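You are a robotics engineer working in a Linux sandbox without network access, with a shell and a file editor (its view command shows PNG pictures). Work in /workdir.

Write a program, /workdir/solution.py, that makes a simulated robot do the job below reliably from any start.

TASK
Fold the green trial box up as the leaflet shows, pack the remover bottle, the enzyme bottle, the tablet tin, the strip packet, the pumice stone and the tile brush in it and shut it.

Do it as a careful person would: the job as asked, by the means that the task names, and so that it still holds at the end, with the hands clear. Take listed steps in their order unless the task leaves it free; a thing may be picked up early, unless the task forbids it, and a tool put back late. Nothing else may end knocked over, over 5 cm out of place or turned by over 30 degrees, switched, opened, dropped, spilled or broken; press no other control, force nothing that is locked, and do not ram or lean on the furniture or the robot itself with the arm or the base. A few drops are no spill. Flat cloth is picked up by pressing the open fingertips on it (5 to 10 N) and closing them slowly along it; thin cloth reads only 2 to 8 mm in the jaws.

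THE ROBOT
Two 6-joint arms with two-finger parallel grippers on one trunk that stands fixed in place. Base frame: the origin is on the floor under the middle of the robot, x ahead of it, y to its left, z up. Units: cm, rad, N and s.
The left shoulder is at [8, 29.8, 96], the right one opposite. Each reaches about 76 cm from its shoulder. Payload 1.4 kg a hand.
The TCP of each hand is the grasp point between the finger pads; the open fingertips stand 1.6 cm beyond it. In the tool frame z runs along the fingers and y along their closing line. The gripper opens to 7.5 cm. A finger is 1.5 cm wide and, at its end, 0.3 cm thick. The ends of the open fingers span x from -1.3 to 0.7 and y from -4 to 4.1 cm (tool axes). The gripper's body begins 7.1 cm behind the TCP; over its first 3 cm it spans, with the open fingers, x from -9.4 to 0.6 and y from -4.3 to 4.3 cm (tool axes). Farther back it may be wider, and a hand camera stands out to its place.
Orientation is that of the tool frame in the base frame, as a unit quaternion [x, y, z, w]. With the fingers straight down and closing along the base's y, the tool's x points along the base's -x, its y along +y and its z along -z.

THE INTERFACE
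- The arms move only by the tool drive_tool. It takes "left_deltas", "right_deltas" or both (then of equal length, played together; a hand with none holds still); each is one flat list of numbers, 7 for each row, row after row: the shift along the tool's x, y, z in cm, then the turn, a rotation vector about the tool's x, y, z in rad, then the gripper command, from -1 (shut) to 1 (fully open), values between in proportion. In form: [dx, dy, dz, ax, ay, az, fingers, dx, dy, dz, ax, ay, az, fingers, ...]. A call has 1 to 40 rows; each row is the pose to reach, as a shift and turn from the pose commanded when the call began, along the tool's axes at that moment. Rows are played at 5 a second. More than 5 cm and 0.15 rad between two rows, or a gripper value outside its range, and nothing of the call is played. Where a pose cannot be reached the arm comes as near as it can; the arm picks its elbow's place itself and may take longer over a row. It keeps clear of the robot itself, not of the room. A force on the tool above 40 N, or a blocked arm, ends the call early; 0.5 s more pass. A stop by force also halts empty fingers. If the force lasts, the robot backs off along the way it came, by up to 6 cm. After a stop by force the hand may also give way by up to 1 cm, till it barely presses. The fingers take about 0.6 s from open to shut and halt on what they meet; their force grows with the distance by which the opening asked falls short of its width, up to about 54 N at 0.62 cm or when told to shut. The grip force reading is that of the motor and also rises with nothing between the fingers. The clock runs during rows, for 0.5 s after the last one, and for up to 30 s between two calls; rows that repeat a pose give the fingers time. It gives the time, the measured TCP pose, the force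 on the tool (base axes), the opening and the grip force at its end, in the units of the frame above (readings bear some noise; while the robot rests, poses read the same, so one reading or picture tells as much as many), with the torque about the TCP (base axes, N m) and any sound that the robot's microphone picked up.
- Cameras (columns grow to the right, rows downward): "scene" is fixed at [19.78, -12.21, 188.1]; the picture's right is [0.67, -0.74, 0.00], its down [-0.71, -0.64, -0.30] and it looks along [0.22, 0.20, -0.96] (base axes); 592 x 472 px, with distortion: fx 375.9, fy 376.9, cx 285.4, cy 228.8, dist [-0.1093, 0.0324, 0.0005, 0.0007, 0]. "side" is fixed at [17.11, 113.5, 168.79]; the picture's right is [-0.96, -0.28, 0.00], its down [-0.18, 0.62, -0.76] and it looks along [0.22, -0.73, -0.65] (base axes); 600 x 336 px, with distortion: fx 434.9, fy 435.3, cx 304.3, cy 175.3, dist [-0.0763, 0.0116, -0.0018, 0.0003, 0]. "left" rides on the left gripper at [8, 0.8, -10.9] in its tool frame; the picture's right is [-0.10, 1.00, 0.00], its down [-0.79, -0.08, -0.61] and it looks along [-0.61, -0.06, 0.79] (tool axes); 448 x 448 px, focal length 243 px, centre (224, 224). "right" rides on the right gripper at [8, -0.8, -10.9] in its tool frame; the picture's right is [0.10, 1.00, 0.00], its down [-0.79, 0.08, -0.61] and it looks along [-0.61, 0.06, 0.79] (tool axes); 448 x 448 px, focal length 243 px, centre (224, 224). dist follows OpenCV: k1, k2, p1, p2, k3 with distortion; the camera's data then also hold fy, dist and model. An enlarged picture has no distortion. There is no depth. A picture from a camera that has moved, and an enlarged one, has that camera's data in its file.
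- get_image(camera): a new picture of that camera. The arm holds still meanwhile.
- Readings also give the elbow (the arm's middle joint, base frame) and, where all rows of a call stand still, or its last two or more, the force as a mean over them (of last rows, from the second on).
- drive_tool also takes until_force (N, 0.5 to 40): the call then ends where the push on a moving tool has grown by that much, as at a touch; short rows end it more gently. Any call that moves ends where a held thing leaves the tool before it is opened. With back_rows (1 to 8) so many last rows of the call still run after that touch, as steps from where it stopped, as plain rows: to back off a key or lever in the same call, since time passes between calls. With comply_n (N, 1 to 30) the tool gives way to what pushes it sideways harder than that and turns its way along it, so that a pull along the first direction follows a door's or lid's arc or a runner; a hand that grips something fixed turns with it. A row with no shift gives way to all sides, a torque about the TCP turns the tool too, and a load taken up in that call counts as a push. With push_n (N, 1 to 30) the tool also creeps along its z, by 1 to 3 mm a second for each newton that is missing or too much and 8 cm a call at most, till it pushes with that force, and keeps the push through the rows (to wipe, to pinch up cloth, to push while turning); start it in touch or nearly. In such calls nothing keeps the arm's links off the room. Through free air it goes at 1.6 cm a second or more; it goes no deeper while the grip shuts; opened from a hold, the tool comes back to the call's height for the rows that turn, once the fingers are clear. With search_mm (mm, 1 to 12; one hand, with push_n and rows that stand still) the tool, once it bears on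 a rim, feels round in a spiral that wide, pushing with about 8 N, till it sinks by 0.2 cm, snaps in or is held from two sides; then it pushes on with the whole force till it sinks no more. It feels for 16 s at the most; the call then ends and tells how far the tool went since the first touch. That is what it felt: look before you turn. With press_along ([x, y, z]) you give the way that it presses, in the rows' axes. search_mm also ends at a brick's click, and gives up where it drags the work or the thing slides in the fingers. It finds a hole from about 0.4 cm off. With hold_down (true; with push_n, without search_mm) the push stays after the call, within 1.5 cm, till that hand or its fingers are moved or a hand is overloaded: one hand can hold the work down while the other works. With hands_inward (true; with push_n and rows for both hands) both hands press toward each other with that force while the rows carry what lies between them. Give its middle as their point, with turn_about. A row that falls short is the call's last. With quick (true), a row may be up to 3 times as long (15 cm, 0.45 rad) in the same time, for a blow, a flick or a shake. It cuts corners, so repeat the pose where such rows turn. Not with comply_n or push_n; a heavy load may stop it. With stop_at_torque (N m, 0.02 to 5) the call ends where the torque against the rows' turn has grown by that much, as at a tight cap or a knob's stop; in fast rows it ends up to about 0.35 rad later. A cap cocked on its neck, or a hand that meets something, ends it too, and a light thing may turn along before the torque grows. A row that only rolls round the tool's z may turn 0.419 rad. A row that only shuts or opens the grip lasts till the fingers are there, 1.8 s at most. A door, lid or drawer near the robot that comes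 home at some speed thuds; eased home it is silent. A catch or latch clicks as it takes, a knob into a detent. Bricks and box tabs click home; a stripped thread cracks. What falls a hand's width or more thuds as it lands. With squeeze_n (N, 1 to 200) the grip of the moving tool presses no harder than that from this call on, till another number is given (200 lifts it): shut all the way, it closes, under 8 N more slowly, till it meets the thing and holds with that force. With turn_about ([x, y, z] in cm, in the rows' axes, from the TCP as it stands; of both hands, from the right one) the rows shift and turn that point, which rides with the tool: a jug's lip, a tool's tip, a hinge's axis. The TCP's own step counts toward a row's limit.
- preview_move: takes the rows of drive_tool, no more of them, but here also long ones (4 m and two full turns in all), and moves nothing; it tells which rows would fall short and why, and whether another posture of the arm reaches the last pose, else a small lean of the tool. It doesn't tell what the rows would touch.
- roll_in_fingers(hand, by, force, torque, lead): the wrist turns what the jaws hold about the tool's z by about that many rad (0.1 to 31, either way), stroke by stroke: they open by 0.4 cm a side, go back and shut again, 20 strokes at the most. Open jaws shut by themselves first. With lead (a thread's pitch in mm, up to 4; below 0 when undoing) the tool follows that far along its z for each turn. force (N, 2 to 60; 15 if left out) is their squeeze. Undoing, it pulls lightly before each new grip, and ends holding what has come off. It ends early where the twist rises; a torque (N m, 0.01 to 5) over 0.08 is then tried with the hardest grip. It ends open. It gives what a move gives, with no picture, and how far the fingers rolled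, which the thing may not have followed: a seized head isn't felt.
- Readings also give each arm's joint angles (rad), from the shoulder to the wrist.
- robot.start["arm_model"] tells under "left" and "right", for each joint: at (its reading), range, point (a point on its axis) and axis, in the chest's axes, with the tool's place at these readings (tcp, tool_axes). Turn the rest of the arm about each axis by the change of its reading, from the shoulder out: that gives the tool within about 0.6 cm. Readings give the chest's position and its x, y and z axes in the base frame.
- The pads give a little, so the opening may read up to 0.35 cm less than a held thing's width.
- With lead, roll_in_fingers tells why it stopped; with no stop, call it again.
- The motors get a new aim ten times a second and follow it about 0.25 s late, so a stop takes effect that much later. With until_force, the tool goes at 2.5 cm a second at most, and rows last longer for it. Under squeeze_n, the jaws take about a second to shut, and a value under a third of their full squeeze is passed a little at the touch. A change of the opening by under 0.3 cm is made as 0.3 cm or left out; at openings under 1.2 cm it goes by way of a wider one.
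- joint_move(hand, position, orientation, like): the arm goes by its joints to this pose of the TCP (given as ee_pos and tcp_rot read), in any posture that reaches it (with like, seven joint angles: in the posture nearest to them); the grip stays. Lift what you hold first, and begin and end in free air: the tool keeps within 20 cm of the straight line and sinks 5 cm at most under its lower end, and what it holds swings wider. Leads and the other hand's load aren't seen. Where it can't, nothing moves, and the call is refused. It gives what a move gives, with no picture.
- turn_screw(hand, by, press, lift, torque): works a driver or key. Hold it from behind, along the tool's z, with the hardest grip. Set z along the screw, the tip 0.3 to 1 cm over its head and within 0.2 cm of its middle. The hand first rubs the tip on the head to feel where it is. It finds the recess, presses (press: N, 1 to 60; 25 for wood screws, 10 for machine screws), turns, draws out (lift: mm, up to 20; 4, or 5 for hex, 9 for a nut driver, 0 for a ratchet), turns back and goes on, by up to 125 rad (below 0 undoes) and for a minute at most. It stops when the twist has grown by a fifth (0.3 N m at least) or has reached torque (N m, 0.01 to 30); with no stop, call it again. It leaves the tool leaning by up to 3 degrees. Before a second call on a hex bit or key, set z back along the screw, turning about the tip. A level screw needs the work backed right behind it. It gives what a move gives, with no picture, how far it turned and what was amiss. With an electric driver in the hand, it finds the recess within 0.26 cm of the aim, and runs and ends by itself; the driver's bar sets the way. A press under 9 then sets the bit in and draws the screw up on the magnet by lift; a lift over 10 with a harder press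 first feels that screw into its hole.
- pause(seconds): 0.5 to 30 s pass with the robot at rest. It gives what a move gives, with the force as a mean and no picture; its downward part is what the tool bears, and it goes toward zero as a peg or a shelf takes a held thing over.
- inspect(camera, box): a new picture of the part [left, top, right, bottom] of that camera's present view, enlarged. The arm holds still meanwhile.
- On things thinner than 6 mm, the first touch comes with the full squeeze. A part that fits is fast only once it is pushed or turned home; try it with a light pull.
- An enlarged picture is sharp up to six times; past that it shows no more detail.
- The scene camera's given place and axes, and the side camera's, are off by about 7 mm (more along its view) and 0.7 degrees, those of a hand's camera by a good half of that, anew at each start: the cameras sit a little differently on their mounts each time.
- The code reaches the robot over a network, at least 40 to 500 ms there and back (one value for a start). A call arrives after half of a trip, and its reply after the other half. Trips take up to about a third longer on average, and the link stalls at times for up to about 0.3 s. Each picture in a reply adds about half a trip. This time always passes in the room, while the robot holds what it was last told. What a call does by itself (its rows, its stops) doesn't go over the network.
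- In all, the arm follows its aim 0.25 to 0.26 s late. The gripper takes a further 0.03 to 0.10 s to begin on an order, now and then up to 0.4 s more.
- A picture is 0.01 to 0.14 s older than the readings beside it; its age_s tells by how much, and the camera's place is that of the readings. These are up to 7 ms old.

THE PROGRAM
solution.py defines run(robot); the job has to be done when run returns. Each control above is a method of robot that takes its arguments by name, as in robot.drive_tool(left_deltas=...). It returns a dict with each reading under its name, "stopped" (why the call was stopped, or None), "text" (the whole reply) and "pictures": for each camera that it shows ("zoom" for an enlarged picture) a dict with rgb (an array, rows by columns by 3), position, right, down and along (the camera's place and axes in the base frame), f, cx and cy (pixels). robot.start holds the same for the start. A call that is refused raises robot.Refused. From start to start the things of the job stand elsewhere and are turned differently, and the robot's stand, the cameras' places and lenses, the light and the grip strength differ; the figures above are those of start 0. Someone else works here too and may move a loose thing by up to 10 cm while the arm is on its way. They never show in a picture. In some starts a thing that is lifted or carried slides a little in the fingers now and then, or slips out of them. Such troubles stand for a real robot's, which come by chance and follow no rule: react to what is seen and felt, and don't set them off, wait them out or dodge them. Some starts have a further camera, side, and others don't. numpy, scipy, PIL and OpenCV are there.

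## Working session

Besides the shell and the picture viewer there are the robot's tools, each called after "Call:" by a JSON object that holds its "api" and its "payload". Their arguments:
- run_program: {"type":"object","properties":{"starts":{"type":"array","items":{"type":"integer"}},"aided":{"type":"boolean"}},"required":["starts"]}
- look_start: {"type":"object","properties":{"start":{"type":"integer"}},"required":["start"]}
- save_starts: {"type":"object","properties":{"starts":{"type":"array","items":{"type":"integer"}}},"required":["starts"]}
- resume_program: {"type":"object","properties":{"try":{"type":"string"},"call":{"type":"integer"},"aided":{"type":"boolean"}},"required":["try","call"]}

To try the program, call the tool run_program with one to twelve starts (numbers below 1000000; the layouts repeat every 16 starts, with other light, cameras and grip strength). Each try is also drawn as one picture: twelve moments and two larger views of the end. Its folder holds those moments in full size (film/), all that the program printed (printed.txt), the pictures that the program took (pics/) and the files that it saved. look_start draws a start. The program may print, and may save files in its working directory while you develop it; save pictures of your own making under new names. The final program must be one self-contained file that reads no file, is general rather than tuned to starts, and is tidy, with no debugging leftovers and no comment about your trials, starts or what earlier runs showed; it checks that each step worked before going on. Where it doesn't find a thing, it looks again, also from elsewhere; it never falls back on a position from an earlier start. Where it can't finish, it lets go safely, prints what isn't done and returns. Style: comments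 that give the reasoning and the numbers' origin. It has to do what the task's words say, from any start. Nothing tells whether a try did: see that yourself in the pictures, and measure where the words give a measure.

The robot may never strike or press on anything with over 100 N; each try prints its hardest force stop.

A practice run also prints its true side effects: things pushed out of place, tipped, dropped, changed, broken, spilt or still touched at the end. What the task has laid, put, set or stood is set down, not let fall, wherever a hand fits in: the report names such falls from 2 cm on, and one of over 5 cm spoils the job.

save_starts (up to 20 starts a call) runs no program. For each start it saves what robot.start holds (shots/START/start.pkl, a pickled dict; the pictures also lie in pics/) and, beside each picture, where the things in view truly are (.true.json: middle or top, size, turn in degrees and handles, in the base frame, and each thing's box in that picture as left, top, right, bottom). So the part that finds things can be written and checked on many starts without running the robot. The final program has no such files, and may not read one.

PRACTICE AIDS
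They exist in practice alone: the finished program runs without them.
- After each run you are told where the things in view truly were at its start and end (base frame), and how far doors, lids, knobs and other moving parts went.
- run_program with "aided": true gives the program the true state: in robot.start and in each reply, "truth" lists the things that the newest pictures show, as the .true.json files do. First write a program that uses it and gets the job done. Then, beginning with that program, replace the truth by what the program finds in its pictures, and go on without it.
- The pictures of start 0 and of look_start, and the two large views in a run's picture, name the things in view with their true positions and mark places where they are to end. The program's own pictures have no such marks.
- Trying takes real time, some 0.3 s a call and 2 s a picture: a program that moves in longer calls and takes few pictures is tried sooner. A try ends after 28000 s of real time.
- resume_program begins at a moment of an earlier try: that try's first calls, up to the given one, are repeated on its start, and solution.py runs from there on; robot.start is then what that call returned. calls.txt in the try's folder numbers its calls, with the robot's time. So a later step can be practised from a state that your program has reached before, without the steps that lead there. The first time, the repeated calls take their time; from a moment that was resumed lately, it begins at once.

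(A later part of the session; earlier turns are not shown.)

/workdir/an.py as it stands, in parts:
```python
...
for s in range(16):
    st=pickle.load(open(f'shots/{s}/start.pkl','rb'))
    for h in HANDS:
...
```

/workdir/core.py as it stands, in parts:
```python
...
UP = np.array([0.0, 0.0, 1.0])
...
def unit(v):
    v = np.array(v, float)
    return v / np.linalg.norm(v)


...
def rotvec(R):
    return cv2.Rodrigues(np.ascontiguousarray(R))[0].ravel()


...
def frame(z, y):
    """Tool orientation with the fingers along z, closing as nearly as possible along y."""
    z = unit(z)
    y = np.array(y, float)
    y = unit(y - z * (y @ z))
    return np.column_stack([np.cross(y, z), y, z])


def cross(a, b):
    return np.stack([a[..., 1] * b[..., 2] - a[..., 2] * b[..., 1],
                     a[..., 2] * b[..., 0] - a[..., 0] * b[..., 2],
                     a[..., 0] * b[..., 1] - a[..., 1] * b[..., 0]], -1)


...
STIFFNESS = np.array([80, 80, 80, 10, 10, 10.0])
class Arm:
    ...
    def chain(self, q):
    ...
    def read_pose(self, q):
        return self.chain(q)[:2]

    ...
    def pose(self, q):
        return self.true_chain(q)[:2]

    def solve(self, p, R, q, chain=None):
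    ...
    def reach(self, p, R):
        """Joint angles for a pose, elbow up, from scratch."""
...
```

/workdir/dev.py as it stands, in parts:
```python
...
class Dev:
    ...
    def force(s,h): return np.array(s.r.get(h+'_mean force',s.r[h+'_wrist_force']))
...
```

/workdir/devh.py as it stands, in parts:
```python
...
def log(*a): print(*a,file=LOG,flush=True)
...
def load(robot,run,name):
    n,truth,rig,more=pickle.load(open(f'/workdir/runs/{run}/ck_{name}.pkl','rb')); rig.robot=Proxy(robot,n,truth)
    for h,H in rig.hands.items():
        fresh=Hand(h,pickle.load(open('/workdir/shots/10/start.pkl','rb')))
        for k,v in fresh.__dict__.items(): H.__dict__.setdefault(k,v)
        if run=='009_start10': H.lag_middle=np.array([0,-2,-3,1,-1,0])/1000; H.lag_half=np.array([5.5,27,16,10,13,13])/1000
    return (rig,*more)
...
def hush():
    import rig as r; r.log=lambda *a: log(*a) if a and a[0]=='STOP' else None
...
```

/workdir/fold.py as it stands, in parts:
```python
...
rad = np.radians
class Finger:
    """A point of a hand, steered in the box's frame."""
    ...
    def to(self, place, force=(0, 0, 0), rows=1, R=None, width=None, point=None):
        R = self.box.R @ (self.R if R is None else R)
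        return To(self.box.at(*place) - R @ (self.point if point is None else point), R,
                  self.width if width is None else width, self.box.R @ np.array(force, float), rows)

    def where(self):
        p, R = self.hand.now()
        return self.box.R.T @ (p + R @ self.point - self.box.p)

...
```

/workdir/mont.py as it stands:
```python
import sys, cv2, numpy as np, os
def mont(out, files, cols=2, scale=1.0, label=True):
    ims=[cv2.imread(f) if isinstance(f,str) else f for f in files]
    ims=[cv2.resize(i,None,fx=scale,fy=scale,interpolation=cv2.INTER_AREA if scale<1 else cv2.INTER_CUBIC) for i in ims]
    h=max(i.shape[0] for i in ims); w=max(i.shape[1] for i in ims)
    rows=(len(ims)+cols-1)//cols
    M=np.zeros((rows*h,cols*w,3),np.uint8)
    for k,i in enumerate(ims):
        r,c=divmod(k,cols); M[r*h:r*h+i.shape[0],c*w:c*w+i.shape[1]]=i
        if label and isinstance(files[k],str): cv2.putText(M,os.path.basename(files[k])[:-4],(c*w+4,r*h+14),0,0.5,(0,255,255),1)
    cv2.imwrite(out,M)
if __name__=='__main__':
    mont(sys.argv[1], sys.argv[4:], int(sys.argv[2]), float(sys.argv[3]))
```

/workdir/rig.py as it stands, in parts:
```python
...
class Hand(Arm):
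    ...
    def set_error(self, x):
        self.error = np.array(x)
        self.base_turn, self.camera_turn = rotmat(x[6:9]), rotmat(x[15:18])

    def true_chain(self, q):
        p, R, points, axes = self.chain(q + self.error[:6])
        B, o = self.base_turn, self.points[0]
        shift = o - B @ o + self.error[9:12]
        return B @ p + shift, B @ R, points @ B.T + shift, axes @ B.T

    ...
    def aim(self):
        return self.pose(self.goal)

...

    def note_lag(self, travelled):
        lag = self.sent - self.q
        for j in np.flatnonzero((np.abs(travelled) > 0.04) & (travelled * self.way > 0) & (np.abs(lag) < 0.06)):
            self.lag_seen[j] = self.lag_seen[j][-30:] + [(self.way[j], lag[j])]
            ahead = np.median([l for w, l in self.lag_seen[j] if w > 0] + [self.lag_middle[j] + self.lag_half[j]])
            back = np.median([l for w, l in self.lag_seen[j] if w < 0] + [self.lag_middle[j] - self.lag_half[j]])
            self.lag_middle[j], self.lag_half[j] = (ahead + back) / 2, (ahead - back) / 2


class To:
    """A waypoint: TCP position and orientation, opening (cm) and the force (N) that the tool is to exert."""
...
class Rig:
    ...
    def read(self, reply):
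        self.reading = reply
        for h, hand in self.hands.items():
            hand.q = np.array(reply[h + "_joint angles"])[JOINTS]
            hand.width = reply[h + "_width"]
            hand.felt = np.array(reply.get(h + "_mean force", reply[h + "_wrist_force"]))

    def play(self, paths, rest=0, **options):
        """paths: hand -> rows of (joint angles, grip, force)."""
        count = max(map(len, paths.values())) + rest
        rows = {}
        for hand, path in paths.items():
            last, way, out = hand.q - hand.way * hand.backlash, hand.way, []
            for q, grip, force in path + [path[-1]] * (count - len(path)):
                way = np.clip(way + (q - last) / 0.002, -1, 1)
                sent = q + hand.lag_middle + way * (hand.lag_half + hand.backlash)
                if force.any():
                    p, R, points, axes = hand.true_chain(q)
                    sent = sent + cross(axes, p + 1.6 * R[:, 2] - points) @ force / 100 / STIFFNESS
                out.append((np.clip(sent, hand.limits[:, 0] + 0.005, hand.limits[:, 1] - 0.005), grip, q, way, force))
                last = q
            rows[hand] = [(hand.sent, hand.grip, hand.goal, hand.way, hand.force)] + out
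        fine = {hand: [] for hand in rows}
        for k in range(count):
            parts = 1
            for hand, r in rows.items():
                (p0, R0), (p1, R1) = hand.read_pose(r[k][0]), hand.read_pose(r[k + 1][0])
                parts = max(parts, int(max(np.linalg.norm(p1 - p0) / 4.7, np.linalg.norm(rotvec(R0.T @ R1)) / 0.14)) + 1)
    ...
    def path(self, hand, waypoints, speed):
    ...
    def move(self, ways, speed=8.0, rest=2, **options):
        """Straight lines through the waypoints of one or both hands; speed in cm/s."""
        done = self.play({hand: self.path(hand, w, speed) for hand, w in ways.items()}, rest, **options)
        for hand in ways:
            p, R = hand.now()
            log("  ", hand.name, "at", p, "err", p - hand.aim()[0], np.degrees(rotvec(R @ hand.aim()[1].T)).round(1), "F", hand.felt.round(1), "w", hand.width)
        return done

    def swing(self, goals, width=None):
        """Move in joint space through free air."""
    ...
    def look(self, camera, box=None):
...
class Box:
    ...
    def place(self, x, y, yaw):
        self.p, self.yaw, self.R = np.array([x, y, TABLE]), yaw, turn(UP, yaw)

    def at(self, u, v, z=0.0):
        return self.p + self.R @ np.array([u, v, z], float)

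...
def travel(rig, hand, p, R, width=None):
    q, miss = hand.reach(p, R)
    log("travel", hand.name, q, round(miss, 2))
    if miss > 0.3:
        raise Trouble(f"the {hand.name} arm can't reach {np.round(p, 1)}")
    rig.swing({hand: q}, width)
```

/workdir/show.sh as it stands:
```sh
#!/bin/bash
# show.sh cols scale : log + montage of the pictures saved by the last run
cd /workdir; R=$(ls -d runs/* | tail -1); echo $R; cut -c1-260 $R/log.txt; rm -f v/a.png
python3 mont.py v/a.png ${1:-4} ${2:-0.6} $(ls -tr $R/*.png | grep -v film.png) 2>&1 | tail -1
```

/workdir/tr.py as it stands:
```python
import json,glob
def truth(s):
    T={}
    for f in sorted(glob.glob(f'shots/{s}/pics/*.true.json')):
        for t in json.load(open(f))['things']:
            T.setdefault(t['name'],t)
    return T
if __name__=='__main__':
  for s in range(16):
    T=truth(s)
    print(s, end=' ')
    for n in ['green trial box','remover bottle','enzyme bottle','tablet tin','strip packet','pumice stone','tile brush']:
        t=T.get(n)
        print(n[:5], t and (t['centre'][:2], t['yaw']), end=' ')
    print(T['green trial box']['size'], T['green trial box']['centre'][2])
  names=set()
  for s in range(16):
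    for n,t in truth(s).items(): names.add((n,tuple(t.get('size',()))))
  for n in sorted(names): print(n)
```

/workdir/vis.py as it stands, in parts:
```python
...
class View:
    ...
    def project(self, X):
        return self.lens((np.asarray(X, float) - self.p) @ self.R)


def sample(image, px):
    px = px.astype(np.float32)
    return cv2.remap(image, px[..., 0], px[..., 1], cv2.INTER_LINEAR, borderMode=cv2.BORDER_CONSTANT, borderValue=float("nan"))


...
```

Call:
{"api": "resume_program", "payload": {"try": "009_start10", "call": 56, "aided": true}}

```text
start 10: the program ran to its end; ended at 218 s after 39 calls; force stops 2, the hardest at 43 N; side effects: trial box is still touched; picture: runs/021_start10/film.png
truly, at the start (base frame, cm): green trial box middle [35.3, -3.2, 74.1], turned -3.0 degrees; remover bottle middle [20.6, -25.1, 75.1], turned 98.0 degrees; green trial box inside top [35.3, -3.0, 74.3], turned -3.0 degrees; enzyme bottle middle [29.5, -32.4, 75.1], turned 48.0 degrees; tablet tin middle [58.4, -28.1, 75.1], turned 80.0 degrees; strip packet middle [35.9, 50.6, 75.0], turned 174.0 degrees; pumice stone middle [30.2, 43.3, 75.1], turned 57.0 degrees; tile brush middle [49.2, 33.8, 75.1], turned 117.0 degrees; green trial box front wall middle [34.6, -15.0, 74.1], turned to -0.0 degrees (shut 90.0, open 0.0); green trial box wall top middle [34.4, -18.0, 74.1], turned to -0.0 degrees (shut 90.0, open 0.0); green trial box left front ear middle [21.8, -14.1, 74.1], turned to -0.0 degrees (shut 90.0, open 0.0); green trial box inner wall middle [34.3, -20.9, 74.1], turned to -0.0 degrees (shut 90.0, open 0.0); green trial box left side middle [22.5, -2.4, 74.1], turned to 0.0 degrees (shut 90.0, open 0.0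); green trial box right front ear middle [47.4, -15.6, 74.1], turned to -0.0 degrees (shut 90.0, open 0.0); green trial box right side middle [48.1, -3.9, 74.1], turned to 0.0 degrees (shut 90.0, open 0.0); green trial box back wall middle [36.0, 8.6, 74.1], turned to -0.0 degrees (shut 90.0, open 0.0)
truly, at the end (base frame, cm): green trial box middle [30.9, -2.4, 74.1], turned -10.0 degrees; remover bottle middle [19.5, -25.0, 75.1], turned 111.0 degrees; green trial box inside top [30.9, -2.3, 74.3], turned -10.0 degrees; enzyme bottle middle [29.5, -32.4, 75.1], turned 48.0 degrees; tablet tin middle [58.4, -28.1, 75.1], turned 80.0 degrees; strip packet middle [35.9, 50.6, 75.0], turned 174.0 degrees; pumice stone middle [30.2, 43.3, 75.1], turned 57.0 degrees; tile brush middle [49.2, 33.8, 75.1], turned 117.0 degrees; green trial box front wall middle [28.8, -14.1, 74.2], turned to 0.0 degrees (shut 90.0, open 0.0); green trial box right side middle [43.5, -4.7, 74.2], turned to 0.1 degrees (shut 90.0, open 0.0); green trial box back wall middle [33.0, 9.2, 74.2], turned to 0.0 degrees (shut 90.0, open 0.0); green trial box wall top middle [28.2, -17.0, 74.2], turned to 0.0 degrees (shut 90.0, open 0.0); green trial box left side middle [18.3, -0.1, 74.2], turned to 0.5 degrees (shut 90.0, open 0.0); green trial box right front ear middle [41.4, -16.3, 74.2], turned to 0.2 degrees (shut 90.0, open 0.0); green trial box inner wall middle [27.7, -19.9, 74.2], turned to 0.0 degrees (shut 90.0, open 0.0); green trial box left front ear middle [16.2, -11.7, 74.2], turned to 0.2 degrees (shut 90.0, open 0.0)
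truly, parts that move: green trial box front wall turns from 90 (shut) to 0 (open) degrees: -0 at the start, -0 to 0.3 on the way, 0 at the end; green trial box wall top turns from 90 (shut) to 0 (open) degrees: -0 at the start, -0 to -0 on the way, 0 at the end; green trial box left front ear turns from 90 (shut) to 0 (open) degrees: -0 at the start, -0 to 0.3 on the way, 0.2 at the end; green trial box inner wall turns from 90 (shut) to 0 (open) degrees: -0 at the start, -0 to -0 on the way, 0 at the end; green trial box left side turns from 90 (shut) to 0 (open) degrees: 0 at the start, 0 to 0.5 on the way, 0.5 at the end; green trial box right front ear turns from 90 (shut) to 0 (open) degrees: -0 at the start, -0 to 0.2 on the way, 0.2 at the end; green trial box right side turns from 90 (shut) to 0 (open) degrees: 0 at the start, 0 to 0.3 on the way, 0.1 at the end; green trial box back wall turns from 90 (shut) to 0 (open) degrees: -0 at the start, -0 to 0.1 on the way, 0 at the end
```

```bash
cd /workdir && ./show.sh 3 0.7
```

```text
runs/021_start10
[-4.38 -0.21 -0.82]
STOP stopped in row 9 (left hand): the force on the tool passed its limit at 40 N (the readings are from after the stop); the commanded pose is now the measured one ["left hand out of reach, approached as far as the arm can: row 8 (row 8: the arm would meet th
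STOP stopped in row 6 (left hand): the arm was blocked (hand on something outside); the commanded pose is now the measured one []
dragged [-6.47  1.55  0.18]
[33.89 -1.04 74.  ]
fit [35.06 -2.21 74.  ] -3.9308171232750317 188 [61] TRUE  box [34.5, -2.4, 74.1] -4.0 tilt 0
fit [35.15 -1.03 74.  ] -4.4415599550059985 82 [62] TRUE  box [34.5, -2.4, 74.1] -4.0 tilt 0
  pushing [-2.61 -1.1   0.13]
  lifted [-8.41 -1.49  2.35]
[-0.   -0.   -0.47] [-0.0]
[0.0]
dragged [-6.72 -0.36 -0.31]
[35.08 -0.74 74.  ]
fit [29.8  -1.35 74.  ] 12.892371336602821 44 [77] TRUE  box [30.9, -2.5, 74.1] -10.0 tilt 0
CHECKPOINT far 77
STOP stopped in row 5 (left hand): the arm was blocked (arm near the robot's body); the commanded pose is now the measured one []
STOP stopped in row 15 (right hand): the force on the tool passed its limit at 43 N (the readings are from after the stop); the commanded pose is now the measured one []
STOP None ["left hand out of reach, approached as far as the arm can: row 1 (row 1: the arm would meet the robot's body; short by 0.5 cm and 0.017 rad)"]
STOP None ["left hand out of reach, approached as far as the arm can: row 1 (row 1: the arm would meet the robot's body; short by 1.4 cm and 0.0 rad)"]
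  pushing [12.18 -3.81  9.53]
  lifted [13.83 -4.33 12.61]
[0.   0.   9.44] [0.5]
[0.5]
fit [30.86 -1.82 74.  ] 1.2737977378403142 36 [92] TRUE  box [30.9, -2.4, 74.1] -10.0 tilt 0
CHECKPOINT sides 92
end [95] TRUE  box [30.9, -2.4, 74.1] -10.0 tilt 0
```

View /workdir/v/a.png

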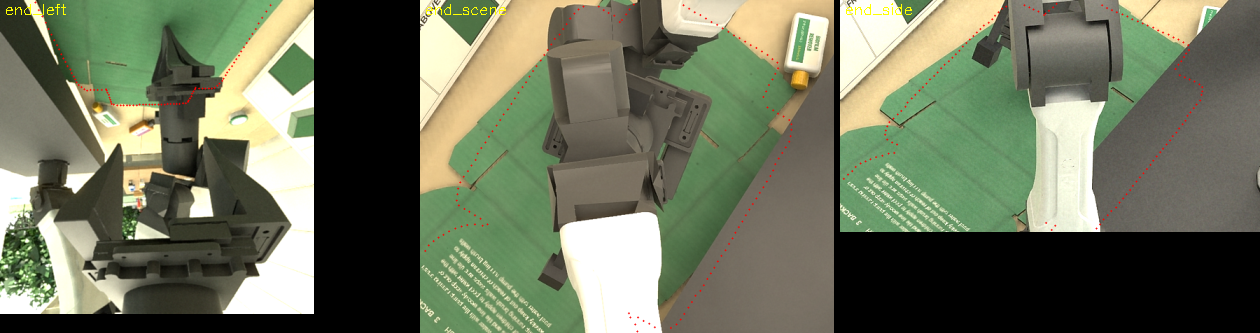

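```bash
cd /workdir && grep STOP runs/021_start10/log.txt | cut -c150-500; sed -n 57,64p runs/021_start10/calls.txt | cut -c1-200; python3 mont.py v/a.png 3 0.75 $(ls runs/021_start10/film/* | head -6); ls runs/021_start10/film
```

```text
he measured one ["left hand out of reach, approached as far as the arm can: row 8 (row 8: the arm would meet the robot's body; short by 0.5 cm and 0.017 rad)"]


 the measured one []
d)"]
"]
57 125.2 s drive_tool
58 128.9 s drive_tool
59 131.1 s drive_tool
60 133.4 s drive_tool
61 133.4 s get_image
62 133.6 s get_image
63 138.7 s drive_tool
64 141.2 s drive_tool
00_114s.png
01_125s.png
02_133s.png
03_133s.png
04_141s.png
05_151s.png
06_166s.png
07_175s.png
08_187s.png
09_199s.png
10_213s.png
11_218s.png
```

View /workdir/v/a.png

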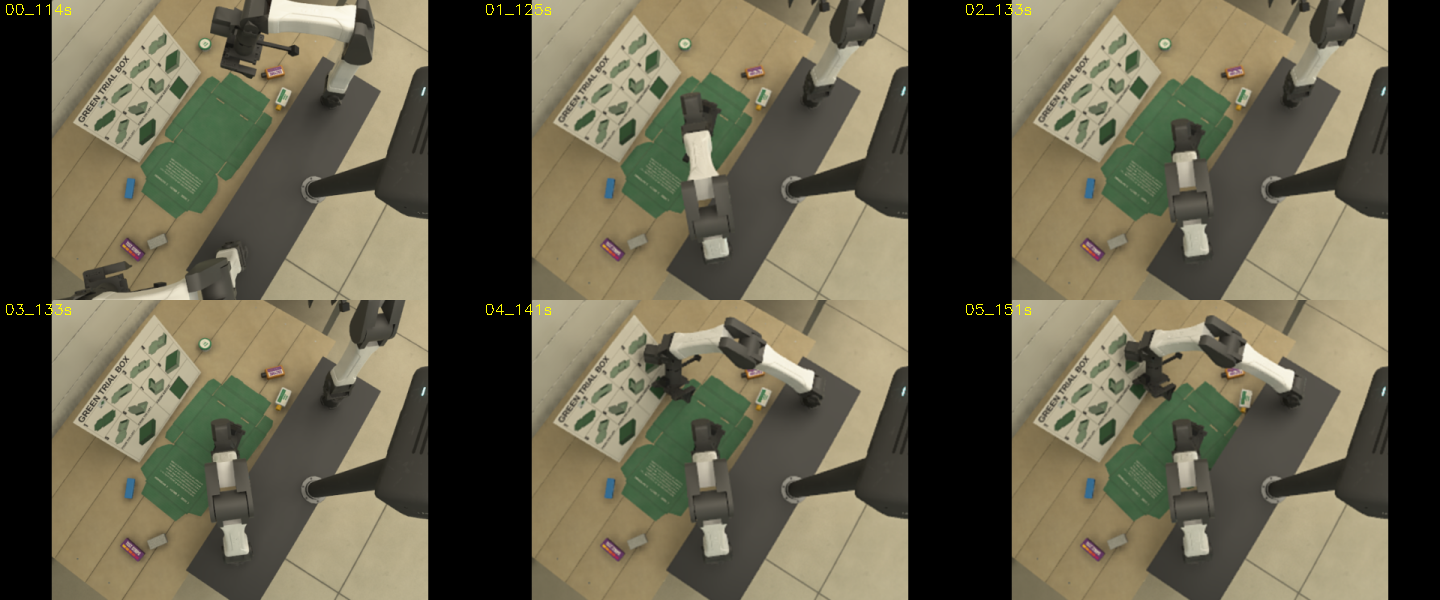

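```bash
cd /workdir && cat > solution.py <<'E'
import sys; sys.path.insert(0,'/workdir')
from devh import *
from fold import *
def run(robot):
    rig,box=load(robot,'009_start10','cal'); L,Rh=rig.left,rig.right; hush()
    L.set_error(np.zeros(18)); rng=np.random.default_rng(0); out=[]
    rig.swing({L:np.array([.4,.4,1.6,1.0,1.57,0])})
    p0,R0=L.read_pose(L.sent)
    while len(out)<220:
        a=rng.uniform(0,2*np.pi); R=frame([rng.uniform(-.4,1.3),rng.uniform(-1.3,1.3),-1],[np.cos(a),np.sin(a),0])
        y,z=rng.uniform(-12,40),rng.uniform(66,84)
        q,m=L.reach(np.array([40,y,z]),R)
        if m>.05: continue
        rows=[];Q=[]
        for x in np.linspace(40,10,40):
            p=np.array([x,y,z]); q,m=L.solve(p,R,q)
            if m>.05: break
            Q.append(q); rows+=[*(R0.T@(p-p0)),*rotvec(R0.T@R),1]
        if len(Q)<15: continue
        try: r=robot.preview_move(left_deltas=[float(x) for x in rows])
        except robot.Refused as e: log('refused',e); continue
        out.append((np.array(Q),r['text']))
        if len(out)<5: log(r['text'][:900])
    pickle.dump(out,open('probe.pkl','wb'))
E
```

```text
(no output)
```

Call:
{"api": "resume_program", "payload": {"try": "009_start10", "call": 56}}

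```text
start 10: the program ran to its end; ended at 152 s after 221 calls; force stops 0; side effects: none; picture: runs/022_start10/film.png
truly, at the start (base frame, cm): green trial box middle [35.3, -3.2, 74.1], turned -3.0 degrees; remover bottle middle [20.6, -25.1, 75.1], turned 98.0 degrees; green trial box inside top [35.3, -3.0, 74.3], turned -3.0 degrees; enzyme bottle middle [29.5, -32.4, 75.1], turned 48.0 degrees; tablet tin middle [58.4, -28.1, 75.1], turned 80.0 degrees; strip packet middle [35.9, 50.6, 75.0], turned 174.0 degrees; pumice stone middle [30.2, 43.3, 75.1], turned 57.0 degrees; tile brush middle [49.2, 33.8, 75.1], turned 117.0 degrees; green trial box front wall middle [34.6, -15.0, 74.1], turned to -0.0 degrees (shut 90.0, open 0.0); green trial box wall top middle [34.4, -18.0, 74.1], turned to -0.0 degrees (shut 90.0, open 0.0); green trial box left front ear middle [21.8, -14.1, 74.1], turned to -0.0 degrees (shut 90.0, open 0.0); green trial box inner wall middle [34.3, -20.9, 74.1], turned to -0.0 degrees (shut 90.0, open 0.0); green trial box left side middle [22.5, -2.4, 74.1], turned to 0.0 degrees (shut 90.0, open 0.0); green trial box right front ear middle [47.4, -15.6, 74.1], turned to -0.0 degrees (shut 90.0, open 0.0); green trial box right side middle [48.1, -3.9, 74.1], turned to 0.0 degrees (shut 90.0, open 0.0); green trial box back wall middle [36.0, 8.6, 74.1], turned to -0.0 degrees (shut 90.0, open 0.0)
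truly, at the end (base frame, cm): green trial box middle [35.3, -3.2, 74.1], turned -3.0 degrees; remover bottle middle [20.6, -25.1, 75.1], turned 98.0 degrees; green trial box inside top [35.3, -3.0, 74.3], turned -3.0 degrees; enzyme bottle middle [29.5, -32.4, 75.1], turned 48.0 degrees; tablet tin middle [58.4, -28.1, 75.1], turned 80.0 degrees; strip packet middle [35.9, 50.6, 75.0], turned 174.0 degrees; pumice stone middle [30.2, 43.3, 75.1], turned 57.0 degrees; tile brush middle [49.2, 33.8, 75.1], turned 117.0 degrees; green trial box lid middle [36.6, 19.9, 74.1], turned to 0.0 degrees (shut 90.0, open 0.0); green trial box back wall middle [36.0, 8.6, 74.1], turned to -0.0 degrees (shut 90.0, open 0.0); green trial box right lid wing middle [48.4, 19.6, 74.1], turned to 0.0 degrees (shut 90.0, open 0.0); green trial box right back ear middle [48.7, 7.8, 74.1], turned to 0.0 degrees (shut 90.0, open 0.0); green trial box lid flap middle [37.3, 30.8, 74.1], turned to 0.0 degrees (shut 90.0, open 0.0); green trial box left lid wing middle [24.9, 21.0, 74.1], turned to 0.0 degrees (shut 90.0, open 0.0); green trial box left back ear middle [23.2, 9.3, 74.1], turned to 0.0 degrees (shut 90.0, open 0.0); leaflet middle [62.3, 3.6, 87.3], turned -89.0 degrees
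truly, parts that move: green trial box front wall turns from 90 (shut) to 0 (open) degrees: -0 at the start, -0 to -0 on the way, -0 at the end; green trial box wall top turns from 90 (shut) to 0 (open) degrees: -0 at the start, -0 to -0 on the way, -0 at the end; green trial box left front ear turns from 90 (shut) to 0 (open) degrees: -0 at the start, -0 to -0 on the way, -0 at the end; green trial box inner wall turns from 90 (shut) to 0 (open) degrees: -0 at the start, -0 to -0 on the way, -0 at the end; green trial box left side turns from 90 (shut) to 0 (open) degrees: 0 at the start, 0 to 0 on the way, 0 at the end; green trial box right front ear turns from 90 (shut) to 0 (open) degrees: -0 at the start, -0 to -0 on the way, -0 at the end; green trial box right side turns from 90 (shut) to 0 (open) degrees: 0 at the start, 0 to 0 on the way, 0 at the end; green trial box back wall turns from 90 (shut) to 0 (open) degrees: -0 at the start, -0 to -0 on the way, -0 at the end
```

```bash
cd /workdir && R=$(ls -d runs/* | tail -1); cut -c1-700 $R/log.txt | head -20
```

```text
left hand would fall short: row 17, 18, 19, 20, 21, 22, 23, 24, 25, 26, 27, 28, 29, 30, 31, 32, 33, 34, 35, 36, 37, 38, 39, 40 (row 17: the arm would meet the robot's body; short by 0.6 cm and 0.0 rad; no clear posture reaches the last pose from here)
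left hand would fall short: row 17, 18, 19, 20, 21, 22, 23, 24, 25, 26, 27, 28, 29, 30, 31, 32, 33, 34, 35, 36, 37, 38, 39, 40 (row 17: the arm would meet the robot's body; short by 0.9 cm and 0.0 rad; no clear posture reaches the last pose from here)
left hand would fall short: row 26, 27, 28, 29, 30, 31, 32, 33, 34, 35, 36, 37, 38, 39, 40 (row 26: the arm would meet the robot's body; short by 0.9 cm and 0.0 rad; no clear posture reaches the last pose from here)
left hand would fall short: row 19, 20, 21 (row 19: the arm would meet the robot's body; short by 0.5 cm and 0.0 rad; no clear posture reaches the last pose from here)
```

```bash
cd /workdir && cat > body.py <<'E'
import pickle,re
from rig import *
np.set_printoptions(precision=2,suppress=True,linewidth=220)
D=pickle.load(open('runs/022_start10/probe.pkl','rb')); L=Hand('left',pickle.load(open('shots/10/start.pkl','rb')))
S=[];FREE=[]
from collections import Counter
c=Counter()
for Q,t in D:
    m=re.search(r'\(row (\d+): ([^;]*); short by ([\d.]+) cm and ([\d.]+)',t)
    c[m.group(2) if m else t[:40]]+=1
    if not m: FREE.append(Q[-1]); continue
    k=int(m.group(1))-1
    if 'body' in m.group(2) and k>0 and float(m.group(4))<.03:
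        p,R=L.pose(Q[k]); q,_=L.solve(p+[float(m.group(3)),0,0],R,Q[k]); S.append(q)
print(c,len(S),len(FREE))
def cloud(q):
    p,R,pts,ax=L.chain(q); return p,R,pts
def dist(P,b):
    lo=np.array([-20,-b[3],b[1]]);hi=np.array([b[0],b[3],b[2]])
    d=np.maximum(lo-P,P-hi); return np.linalg.norm(np.maximum(d,0),axis=1)+np.minimum(d.max(1),0)
C=[cloud(q) for q in S]
def gaps(x,c):
    p,R,pts=c; b=x[:4]
    seg=lambda a,b_,n=6: np.linspace(a,b_,n)
    T=lambda P: np.array(P)@R.T+p
    parts=[(T(seg([x[4],0.8,x[5]],[x[6],0.8,x[7]])),x[8]),                       # camera + stalk
           (T([[xx,yy,zz] for xx in np.linspace(x[9],x[10],4) for yy in np.linspace(-x[11],x[11],3) for zz in np.linspace(x[12],x[13],2)]),x[14]),
           (T(seg([-4.4,0,-11],[-4.4,0,-17])),x[15]),
           (seg(pts[4],pts[3]),x[16]),(seg(pts[3],pts[2],12),x[17]),
           (T([[xx,s*yy,zz] for s in(1,-1) for xx,yy,zz in((0,4,1.3),(0,5,-2.5),(0,6,-6),(-3.5,4.5,-2.5),(-7,5,-6))]),x[18])]
    return np.array([dist(P,b).min()-r for P,r in parts])
x0=np.array([12.5,85,91,42, 8.5,-11.5,0,-16,2.5, -8.5,-.3,3.5,-8,-10,1.5, 4,4,4,1.])
f=least_squares(lambda x:np.r_[[gaps(x,c).min() for c in C],(x-x0)*.15],x0,loss='soft_l1',f_scale=.3)
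print(f.x); G=np.array([gaps(f.x,c) for c in C]); print(np.bincount(G.argmin(1)),np.percentile(G.min(1),[0,2,10,50,90,98,100]))
for c,g,q in zip(C,G,S):
    if abs(g.min())>1: print(g,c[0],q)
print('free',np.sort([gaps(f.x,cloud(q)).min() for q in FREE])[:6])
E
python3 body.py
```

```text
Counter({"the arm would meet the robot's body": 206, 'every row is in reach': 14}) 206 14
[ 15.72  79.8   85.03  42.11   8.85 -11.99   1.06 -10.53   2.17  -8.85  -0.2    5.34  -6.31  -6.31   1.83   3.93   3.93   5.55   1.3 ]
[71 38 33  1 29 34] [-0.98 -0.37 -0.22 -0.01  0.23  0.7   0.98]
free [0.05 0.3  0.33 0.47 0.54 1.04]
```

```bash
cd /workdir
python3 - <<'E'
import pickle
from rig import *
from tr import truth
from mont import mont
ims=[]
for s in range(16):
    st=pickle.load(open(f'shots/{s}/start.pkl','rb')); v=View(st['pictures']['scene'])
    x,y=np.meshgrid(np.arange(95,0,-.4),np.arange(70,-70,-.4),indexing='ij')
    im=sample(v.rgb[:,:,::-1].astype(np.float32),v.project(np.dstack([x,y,np.full(x.shape,TABLE)])))
    im=np.nan_to_num(im).astype(np.uint8); cv2.putText(im,str(s),(3,14),0,.5,(0,255,255)); ims.append(im)
    T=truth(s); l=T.get('leaflet'); print(s,T['green trial box']['centre'][:2],T['green trial box']['yaw'],l and (l['centre'],l['yaw'],l['size']), list(st['pictures']))
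mont('v/a.png',ims,4,1)
E
```

```text
0 [41.0, 8.8] -27.0 None ['scene', 'right', 'left', 'side']
1 [38.1, 4.5] 36.0 None ['scene', 'right', 'left', 'side']
2 [29.5, -1.6] 12.0 None ['scene', 'right', 'left', 'side']
3 [34.7, -4.8] 27.0 None ['scene', 'right', 'left', 'side']
4 [29.5, 9.7] -3.0 None ['scene', 'right', 'left', 'side']
5 [45.1, 10.2] -12.0 None ['scene', 'right', 'left', 'side']
6 [29.6, -2.5] 15.0 None ['scene', 'right', 'left', 'side']
7 [31.2, 6.2] 20.0 None ['scene', 'right', 'left', 'side']
8 [43.6, 6.9] 26.0 None ['scene', 'right', 'left', 'side']
9 [40.4, -6.6] 9.0 None ['scene', 'right', 'left', 'side']
10 [35.3, -3.2] -3.0 None ['scene', 'right', 'left', 'side']
11 [52.8, 3.5] 22.0 None ['scene', 'right', 'left', 'side']
12 [46.5, -9.5] 30.0 None ['scene', 'right', 'left', 'side']
13 [40.9, 2.8] -32.0 None ['scene', 'right', 'left', 'side']
14 [28.8, -0.6] 8.0 None ['scene', 'right', 'left', 'side']
15 [46.2, -7.6] 36.0 None ['scene', 'right', 'left', 'side']
```

View /workdir/v/a.png

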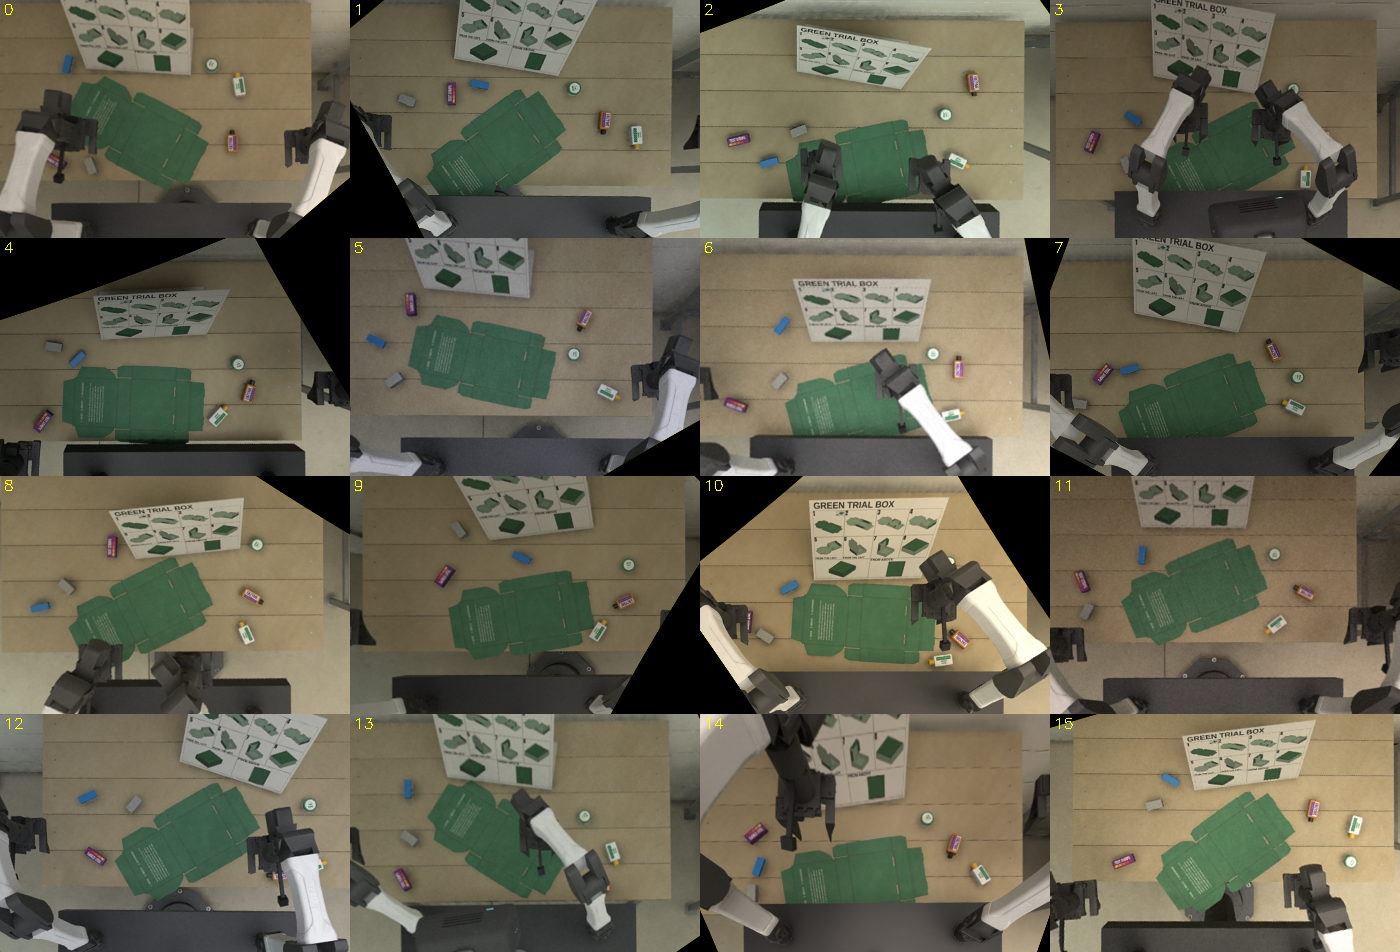

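```bash
cd /workdir && python3 - <<'E'
s=open('core.py').read()
s+='''


def _spheres():
    S = [(*p, 2.2) for p in np.linspace((8.85, 0, -12), (1.06, 0, -10.5), 4)]
    S += [(x, y, -6.3, 1.85) for x in np.linspace(-8.85, -0.2, 3) for y in (-5.3, 0, 5.3)]
    S += [(-4.4, 0, z, 3.95) for z in (-11, -14, -17)]
    S += [(x, s * y, z, 1.3) for s in (1, -1) for x, y, z in ((0, 4, 1.3), (0, 5, -2.5), (-3.5, 4.5, -2.5))]
    return np.array(S)


HAND_SPHERES = _spheres()
PLATE = np.array([-20, -42.1, 79.8]), np.array([15.7, 42.1, 85.0])


def arm_spheres(chain):
    p, R, points, _ = chain
    t = np.linspace(0, 1, 7)[:, None]
    centres = np.vstack([HAND_SPHERES[:, :3] @ R.T + p, points[4] + t[::3] * (points[3] - points[4]),
                         points[3] + t * (points[2] - points[3])])
    return centres, np.r_[HAND_SPHERES[:, 3], [3.95] * 3, [5.55] * 7]


def plate_gap(chain):
    centres, radii = arm_spheres(chain)
    d = np.maximum(PLATE[0] - centres, centres - PLATE[1])
    return (np.linalg.norm(np.maximum(d, 0), axis=1) - radii).min()
'''
open('core.py','w').write(s)
s=open('rig.py').read()
s=s.replace('''    def note_lag(self''','''    def push(self, q, force):
        """How far the joints' aims must lie beyond q for the fingertips to exert this force."""
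        if not force.any():
            return 0.0
        p, R, points, axes = self.true_chain(q)
        return cross(axes, p + 1.3 * R[:, 2] - points) @ force / 100 / STIFFNESS

    def note_lag(self''')
s=s.replace('''                if force.any():
                    p, R, points, axes = hand.true_chain(q)
                    sent = sent + cross(axes, p + 1.6 * R[:, 2] - points) @ force / 100 / STIFFNESS
''','''                sent = sent + hand.push(q, force)
''')
open('rig.py','w').write(s)
E
cat > solution.py <<'E'
import sys; sys.path.insert(0,'/workdir')
from devh import *
from fold import *
def run(robot):
    rig,box=load(robot,'009_start10','cal'); L,Rh=rig.left,rig.right; hush()
    spots={L:(0,19),Rh:(0,-11.5)}; F={}
    for H,(u,v) in spots.items():
        F[H]=f=Finger(rig,H,box,frame([0.2,-0.1*H.side,-1],[.4*H.side,1,0]),0,(0.3,0,1.3)); f.travel((u,v,5))
    N=8
    rig.move({H:[F[H].to((u,v,1)),F[H].to((u,v,0),rows=4),F[H].to((u,v,0),-N*UP,3)] for H,(u,v) in spots.items()})
    for dx,dy,dyaw,mu,N in ((-1,2,0,0,8),(0,0,10,0.6,8),(0,0,-10,0.6,8),(0,4,0,0.6,8),(0,-4,0,.8,8),(0,4,0,0.6,4),(0,-4,0,0.6,16)):
        new=Box(box.p[0]+dx,box.p[1]+dy,box.yaw+rad(dyaw)); ways={}; start={}
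        for H in F:
            w=F[H].where(); a,b=box.at(*w),new.at(*w); d=unit(b-a); R=H.aim()[1]; o=R@F[H].point; start[H]=a
            ways[H]=[To(a-o,R,0,mu*N*d-N*UP,3),To(b-o,R,0,mu*N*d-N*UP,10),To(b-o,R,0,-N*UP,3)]
        rig.move(ways); rig.look('scene'); t=rig.robot.truth['green trial box']
        true=Box(*t['centre'][:2],rad(t['yaw']))
        log((dx,dy,dyaw,mu,N),'aim',new.p[:2],np.degrees(new.yaw).round(1),'true',t['centre'],t['yaw'])
        box.place(*true.p[:2],true.yaw); log('    fingers on box',[F[H].where() for H in F],[H.felt for H in F])
E
```

```text
(no output)
```

Call:
{"api": "resume_program", "payload": {"try": "009_start10", "call": 56, "aided": true}}

```text
start 10: the program ran to its end; ended at 162 s after 17 calls; force stops 0; side effects: trial box inner is still touched; trial box lid is still touched; picture: runs/023_start10/film.png
truly, at the start (base frame, cm): green trial box middle [35.3, -3.2, 74.1], turned -3.0 degrees; remover bottle middle [20.6, -25.1, 75.1], turned 98.0 degrees; green trial box inside top [35.3, -3.0, 74.3], turned -3.0 degrees; enzyme bottle middle [29.5, -32.4, 75.1], turned 48.0 degrees; tablet tin middle [58.4, -28.1, 75.1], turned 80.0 degrees; strip packet middle [35.9, 50.6, 75.0], turned 174.0 degrees; pumice stone middle [30.2, 43.3, 75.1], turned 57.0 degrees; tile brush middle [49.2, 33.8, 75.1], turned 117.0 degrees; green trial box front wall middle [34.6, -15.0, 74.1], turned to -0.0 degrees (shut 90.0, open 0.0); green trial box wall top middle [34.4, -18.0, 74.1], turned to -0.0 degrees (shut 90.0, open 0.0); green trial box left front ear middle [21.8, -14.1, 74.1], turned to -0.0 degrees (shut 90.0, open 0.0); green trial box inner wall middle [34.3, -20.9, 74.1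], turned to -0.0 degrees (shut 90.0, open 0.0); green trial box left side middle [22.5, -2.4, 74.1], turned to 0.0 degrees (shut 90.0, open 0.0); green trial box right front ear middle [47.4, -15.6, 74.1], turned to -0.0 degrees (shut 90.0, open 0.0); green trial box right side middle [48.1, -3.9, 74.1], turned to 0.0 degrees (shut 90.0, open 0.0); green trial box back wall middle [36.0, 8.6, 74.1], turned to -0.0 degrees (shut 90.0, open 0.0)
truly, at the end (base frame, cm): green trial box middle [35.1, -4.2, 74.2], turned -3.0 degrees; remover bottle middle [20.6, -25.1, 75.1], turned 98.0 degrees; green trial box inside top [35.1, -4.0, 74.3], turned -3.0 degrees; enzyme bottle middle [29.5, -32.4, 75.1], turned 48.0 degrees; tablet tin middle [58.4, -28.1, 75.1], turned 80.0 degrees; strip packet middle [35.9, 50.6, 75.0], turned 174.0 degrees; pumice stone middle [30.2, 43.3, 75.1], turned 57.0 degrees; tile brush middle [49.2, 33.8, 75.1], turned 117.0 degrees; green trial box wall top middle [34.3, -19.0, 74.1], turned to -0.1 degrees (shut 90.0, open 0.0); green trial box inner wall middle [34.1, -21.9, 74.1], turned to 0.5 degrees (shut 90.0, open 0.0); green trial box front wall middle [34.4, -16.0, 74.2], turned to -0.4 degrees (shut 90.0, open 0.0); green trial box lid middle [36.5, 18.9, 74.1], turned to 0.2 degrees (shut 90.0, open 0.0); green trial box left lid wing middle [24.7, 19.9, 74.2], turned to 0.7 degrees (shut 90.0, open 0.0); green trial box lid flap middle [37.1, 29.7, 74.2], turned to 0.5 degrees (shut 90.0, open 0.0); green trial box left front ear middle [21.7, -15.2, 74.2], turned to 0.0 degrees (shut 90.0, open 0.0); green trial box back wall middle [35.8, 7.6, 74.2], turned to -0.2 degrees (shut 90.0, open 0.0)
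truly, parts that move: green trial box front wall turns from 90 (shut) to 0 (open) degrees: -0 at the start, -0.4 to -0 on the way, -0.4 at the end; green trial box wall top turns from 90 (shut) to 0 (open) degrees: -0 at the start, -0.1 to 0.3 on the way, -0.1 at the end; green trial box left front ear turns from 90 (shut) to 0 (open) degrees: -0 at the start, -0 to -0 on the way, 0 at the end; green trial box inner wall turns from 90 (shut) to 0 (open) degrees: -0 at the start, -0 to 0.5 on the way, 0.5 at the end; green trial box left side turns from 90 (shut) to 0 (open) degrees: 0 at the start, 0 to 0 on the way, 0 at the end; green trial box right front ear turns from 90 (shut) to 0 (open) degrees: -0 at the start, -0 to -0 on the way, -0 at the end; green trial box right side turns from 90 (shut) to 0 (open) degrees: 0 at the start, 0 to 0 on the way, 0 at the end; green trial box back wall turns from 90 (shut) to 0 (open) degrees: -0 at the start, -0.2 to -0 on the way, -0.2 at the end
```

```bash
cd /workdir && ./show.sh 3 0.7
```

```text
runs/023_start10
(-1, 2, 0, 0, 8) aim [34.87 -0.92] -3.4 true [35.3, -3.2, 74.2] -3.0
    fingers on box [array([ 0.13, 19.81,  0.28]), array([  0.08, -10.98,  -0.04])] [array([ 2.21, -3.61,  3.3 ]), array([ 0.66, -4.47,  8.52])]
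(0, 0, 10, 0.6, 8) aim [35.3 -3.2] 7.0 true [35.3, -3.1, 74.2] -3.0
    fingers on box [array([-3.39, 19.9 ,  0.26]), array([  0.31, -11.33,  -0.1 ])] [array([1.73, 0.26, 3.68]), array([-2.31, -0.75, 12.65])]
(0, 0, -10, 0.6, 8) aim [35.3 -3.1] -13.0 true [35.2, -3.1, 74.2] -3.0
    fingers on box [array([-3.11, 20.09,  0.15]), array([ -0.98, -11.19,   0.04])] [array([-4.84, -0.48, 13.46]), array([1.69, 0.31, 5.32])]
(0, 4, 0, 0.6, 8) aim [35.2  0.9] -3.0 true [35.2, -2.7, 74.2] -3.0
    fingers on box [array([-3.42, 23.35,  0.26]), array([ -1.15, -10.56,  -0.04])] [array([ 0.85, -1.68,  4.39]), array([ 0.11, -5.71, 12.27])]
(0, -4, 0, 0.8, 8) aim [35.2 -6.7] -3.0 true [35.2, -3.8, 74.2] -3.0
    fingers on box [array([-3.42, 21.92,  0.19]), array([ -1.17, -13.73,  -0.  ])] [array([-0.44,  3.53, 11.11]), array([1.3 , 0.34, 5.42])]
(0, 4, 0, 0.6, 4) aim [35.2  0.2] -3.0 true [35.2, -3.0, 74.2] -3.0
    fingers on box [array([-3.68, 24.83,  0.31]), array([ -1.31, -12.69,  -0.03])] [array([ 0.99, -1.76,  2.67]), array([-0.57, -4.98,  8.1 ])]
(0, -4, 0, 0.6, 16) aim [35.2 -7. ] -3.0 true [35.1, -4.2, 74.2] -3.0
    fingers on box [array([-3.76, 23.79,  0.12]), array([ -1.15, -15.35,  -0.06])] [array([ 0.51,  3.51, 17.73]), array([ 1.36,  0.87, 10.69])]
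ValueError: max() iterable argument is empty
```

```bash
cd /workdir
cat > core.py <<'E'
import cv2
import numpy as np
from scipy.optimize import least_squares
from scipy.spatial import cKDTree
from scipy.spatial.transform import Rotation

HANDS = ("left", "right")
TABLE = 74.0
U, V, UP = np.eye(3)
rad = np.radians


def log(*a):
    pass


class Trouble(Exception):
    """A step could not be done."""


def unit(v):
    v = np.array(v, float)
    return v / np.linalg.norm(v)


def turn(axis, angle):
    """Rotation matrix about a unit axis (angle in rad)."""
    return rotmat(np.multiply(axis, angle))


def rotvec(R):
    return cv2.Rodrigues(np.ascontiguousarray(R))[0].ravel()


def rotmat(v):
    return cv2.Rodrigues(np.array(v, float))[0]


def cross(a, b):
    return a[..., [1, 2, 0]] * b[..., [2, 0, 1]] - a[..., [2, 0, 1]] * b[..., [1, 2, 0]]


def frame(z, y):
    """Tool orientation with the fingers along z, closing as nearly as possible along y."""
    z = unit(z)
    y = np.array(y, float)
    y = unit(y - z * (y @ z))
    return np.column_stack([cross(y, z), y, z])


JOINTS = [0, 1, 3, 4, 5, 6]
STIFFNESS = np.array([80, 80, 80, 10, 10, 10.0])
UPRIGHT = np.array([0, 0, 1, 1, 1, 0]) * np.pi / 2
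TIP = 1.3


class Arm:
    def __init__(self, model, chest):
        self.at = np.array(model["at"])[JOINTS]
        self.limits = np.array(model["range"])[JOINTS]
        self.points = np.array(model["point"])[JOINTS] + chest
        self.axes = np.array([unit(model["axis"][j]) for j in JOINTS])
        self.tcp = np.array(model["tcp"]) + chest
        self.tool = Rotation.from_matrix(np.array(model["tool_axes"]).T).as_matrix()
        p, self.down, points, _ = self.chain(UPRIGHT)
        wrist = np.r_[points[5][:2], points[4][2]]
        self.wrist = self.down.T @ (wrist - p)
        self.links = np.diff([complex(x, z) for x, _, z in (*points[:4], wrist)])

    def chain(self, q):
        R, t, points, axes = np.eye(3), np.zeros(3), [], []
        for point, axis, angle in zip(self.points, self.axes, q - self.at):
            points.append(R @ point + t)
            axes.append(R @ axis)
            r = turn(axis, angle)
            t, R = t + R @ (point - r @ point), R @ r
        return R @ self.tcp + t, R @ self.tool, np.array(points), np.array(axes)

    def inverse(self, p, R):
        """Joint angles for a pose, elbow up (None: too far)."""
        x, y, z = p + R @ self.wrist - self.points[0]
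        yaw = np.arctan2(y, x)
        M = turn(UP, -yaw) @ R @ self.down.T
        pitch, roll, spin = np.arctan2(M[0, 2], M[2, 2]), -np.arcsin(np.clip(M[1, 2], -1, 1)), np.arctan2(M[1, 0], M[1, 1])
        shoulder, upper, fore, last = self.links
        span = complex(np.hypot(x, y), z) - shoulder - last * np.exp(-1j * pitch)
        bend = (abs(span) ** 2 - abs(upper) ** 2 - abs(fore) ** 2) / (2 * abs(upper) * abs(fore))
        if abs(bend) > 1:
            return None
        elbow = np.angle(fore / upper) + np.arccos(bend)
        lift = np.angle((upper + fore * np.exp(-1j * elbow)) / span)
        return UPRIGHT + [-yaw, lift, elbow, pitch - lift - elbow, roll, spin]


HAND_SPHERES = np.array([(*p, 2.2) for p in np.linspace((8.85, 0, -12), (1.06, 0, -10.5), 4)]
                        + [(x, y, -6.3, 1.85) for x in (-8.85, -4.5, -0.2) for y in (-5.3, 0, 5.3)]
                        + [(-4.4, 0, z, 3.95) for z in (-11, -14, -17)])
FINGER_SPHERES = np.array([(-0.1, 0.15, 0.7, 0.7), (-0.4, 0.4, -1, 1), (-0.5, 0.9, -3, 1.2), (-3.3, 0.7, -3, 1.2)])
PLATE = np.array([-20, -42.1, 79.8]), np.array([15.7, 42.1, 85.0])


def spheres(chain, width):
    p, R, points, _ = chain
    fingers = FINGER_SPHERES + [0, width / 2, 0, 0]
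    hand = np.vstack([fingers, fingers * [1, -1, 1, 1], HAND_SPHERES])
    t = np.linspace(0, 1, 7)[:, None]
    centres = np.vstack([hand[:, :3] @ R.T + p, points[4] + t[::3] * (points[3] - points[4]), points[3] + t * (points[2] - points[3])])
    return centres, np.r_[hand[:, 3], [3.95] * 3, [5.55] * 7]


def plate_gap(centres, radii):
    d = np.maximum(PLATE[0] - centres, centres - PLATE[1])
    return (np.linalg.norm(np.maximum(d, 0), axis=1) - radii).min()


def mutual_gap(a, b):
    return (np.linalg.norm(a[0][:, None] - b[0], axis=2) - a[1][:, None] - b[1]).min()
E
python3 - <<'E'
import pickle,time
from core import *
for s in (0,3,10):
  st=pickle.load(open(f'shots/{s}/start.pkl','rb'))
  for h in HANDS:
    A=Arm(st['arm_model'][h],np.array(st['chest position'])); rng=np.random.default_rng(0); e=[]
    t=time.time()
    for i in range(300):
        q=rng.uniform([-1,-.3,.5,-1,.4,-2],[1,1.2,2.2,1.5,2.7,2]); p,R=A.chain(q)[:2]; q2=A.inverse(p,R); p2,R2=A.chain(q2)[:2]; e.append([np.abs(q2-q).max(),np.linalg.norm(p2-p)])
    print(s,h,np.percentile(e,[50,95],axis=0).round(4).ravel(),(time.time()-t)/300,A.links.round(2),A.wrist.round(2))
E
```

```text
0 left [0.0002 0.0048 0.0008 0.0077] 0.0003605039914449056 [ 2.  +4.09j  0. +26.4j  24.5 +6.01j -0.  -7.4j ] [ -4.4   -0.   -16.63]
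0 right [ 2.1262 38.6387  3.8641 91.0683] 0.0003554089864095052 [ 2.  +4.09j -0. +26.4j  24.5 +6.j   -0.  -7.4j ] [-4.390e+00 -1.000e-02 -1.663e+01]
3 left [0.0002 0.0022 0.0005 0.0041] 0.00036172946294148764 [ 2.  +4.09j  0. +26.4j  24.5 +6.j    0.  -7.39j] [ -4.4   -0.   -16.63]
3 right [ 2.1262 38.648   3.8642 91.0527] 0.0003575778007507324 [ 2.  +4.09j  0. +26.4j  24.5 +6.01j -0.  -7.4j ] [ -4.4   -0.   -16.63]
10 left [0.0003 0.0087 0.0014 0.0108] 0.0003575420379638672 [ 2.00e+00 +4.09j -1.00e-02+26.4j   2.45e+01 +6.j    0.00e+00 -7.39j] [-4.410e+00 -1.000e-02 -1.664e+01]
10 right [ 2.1263 38.64    3.8642 91.0438] 0.00035436073939005533 [ 2.00e+00 +4.09j  1.00e-02+26.4j   2.45e+01 +6.j   -1.00e-02 -7.4j ] [ -4.4    0.   -16.62]
```

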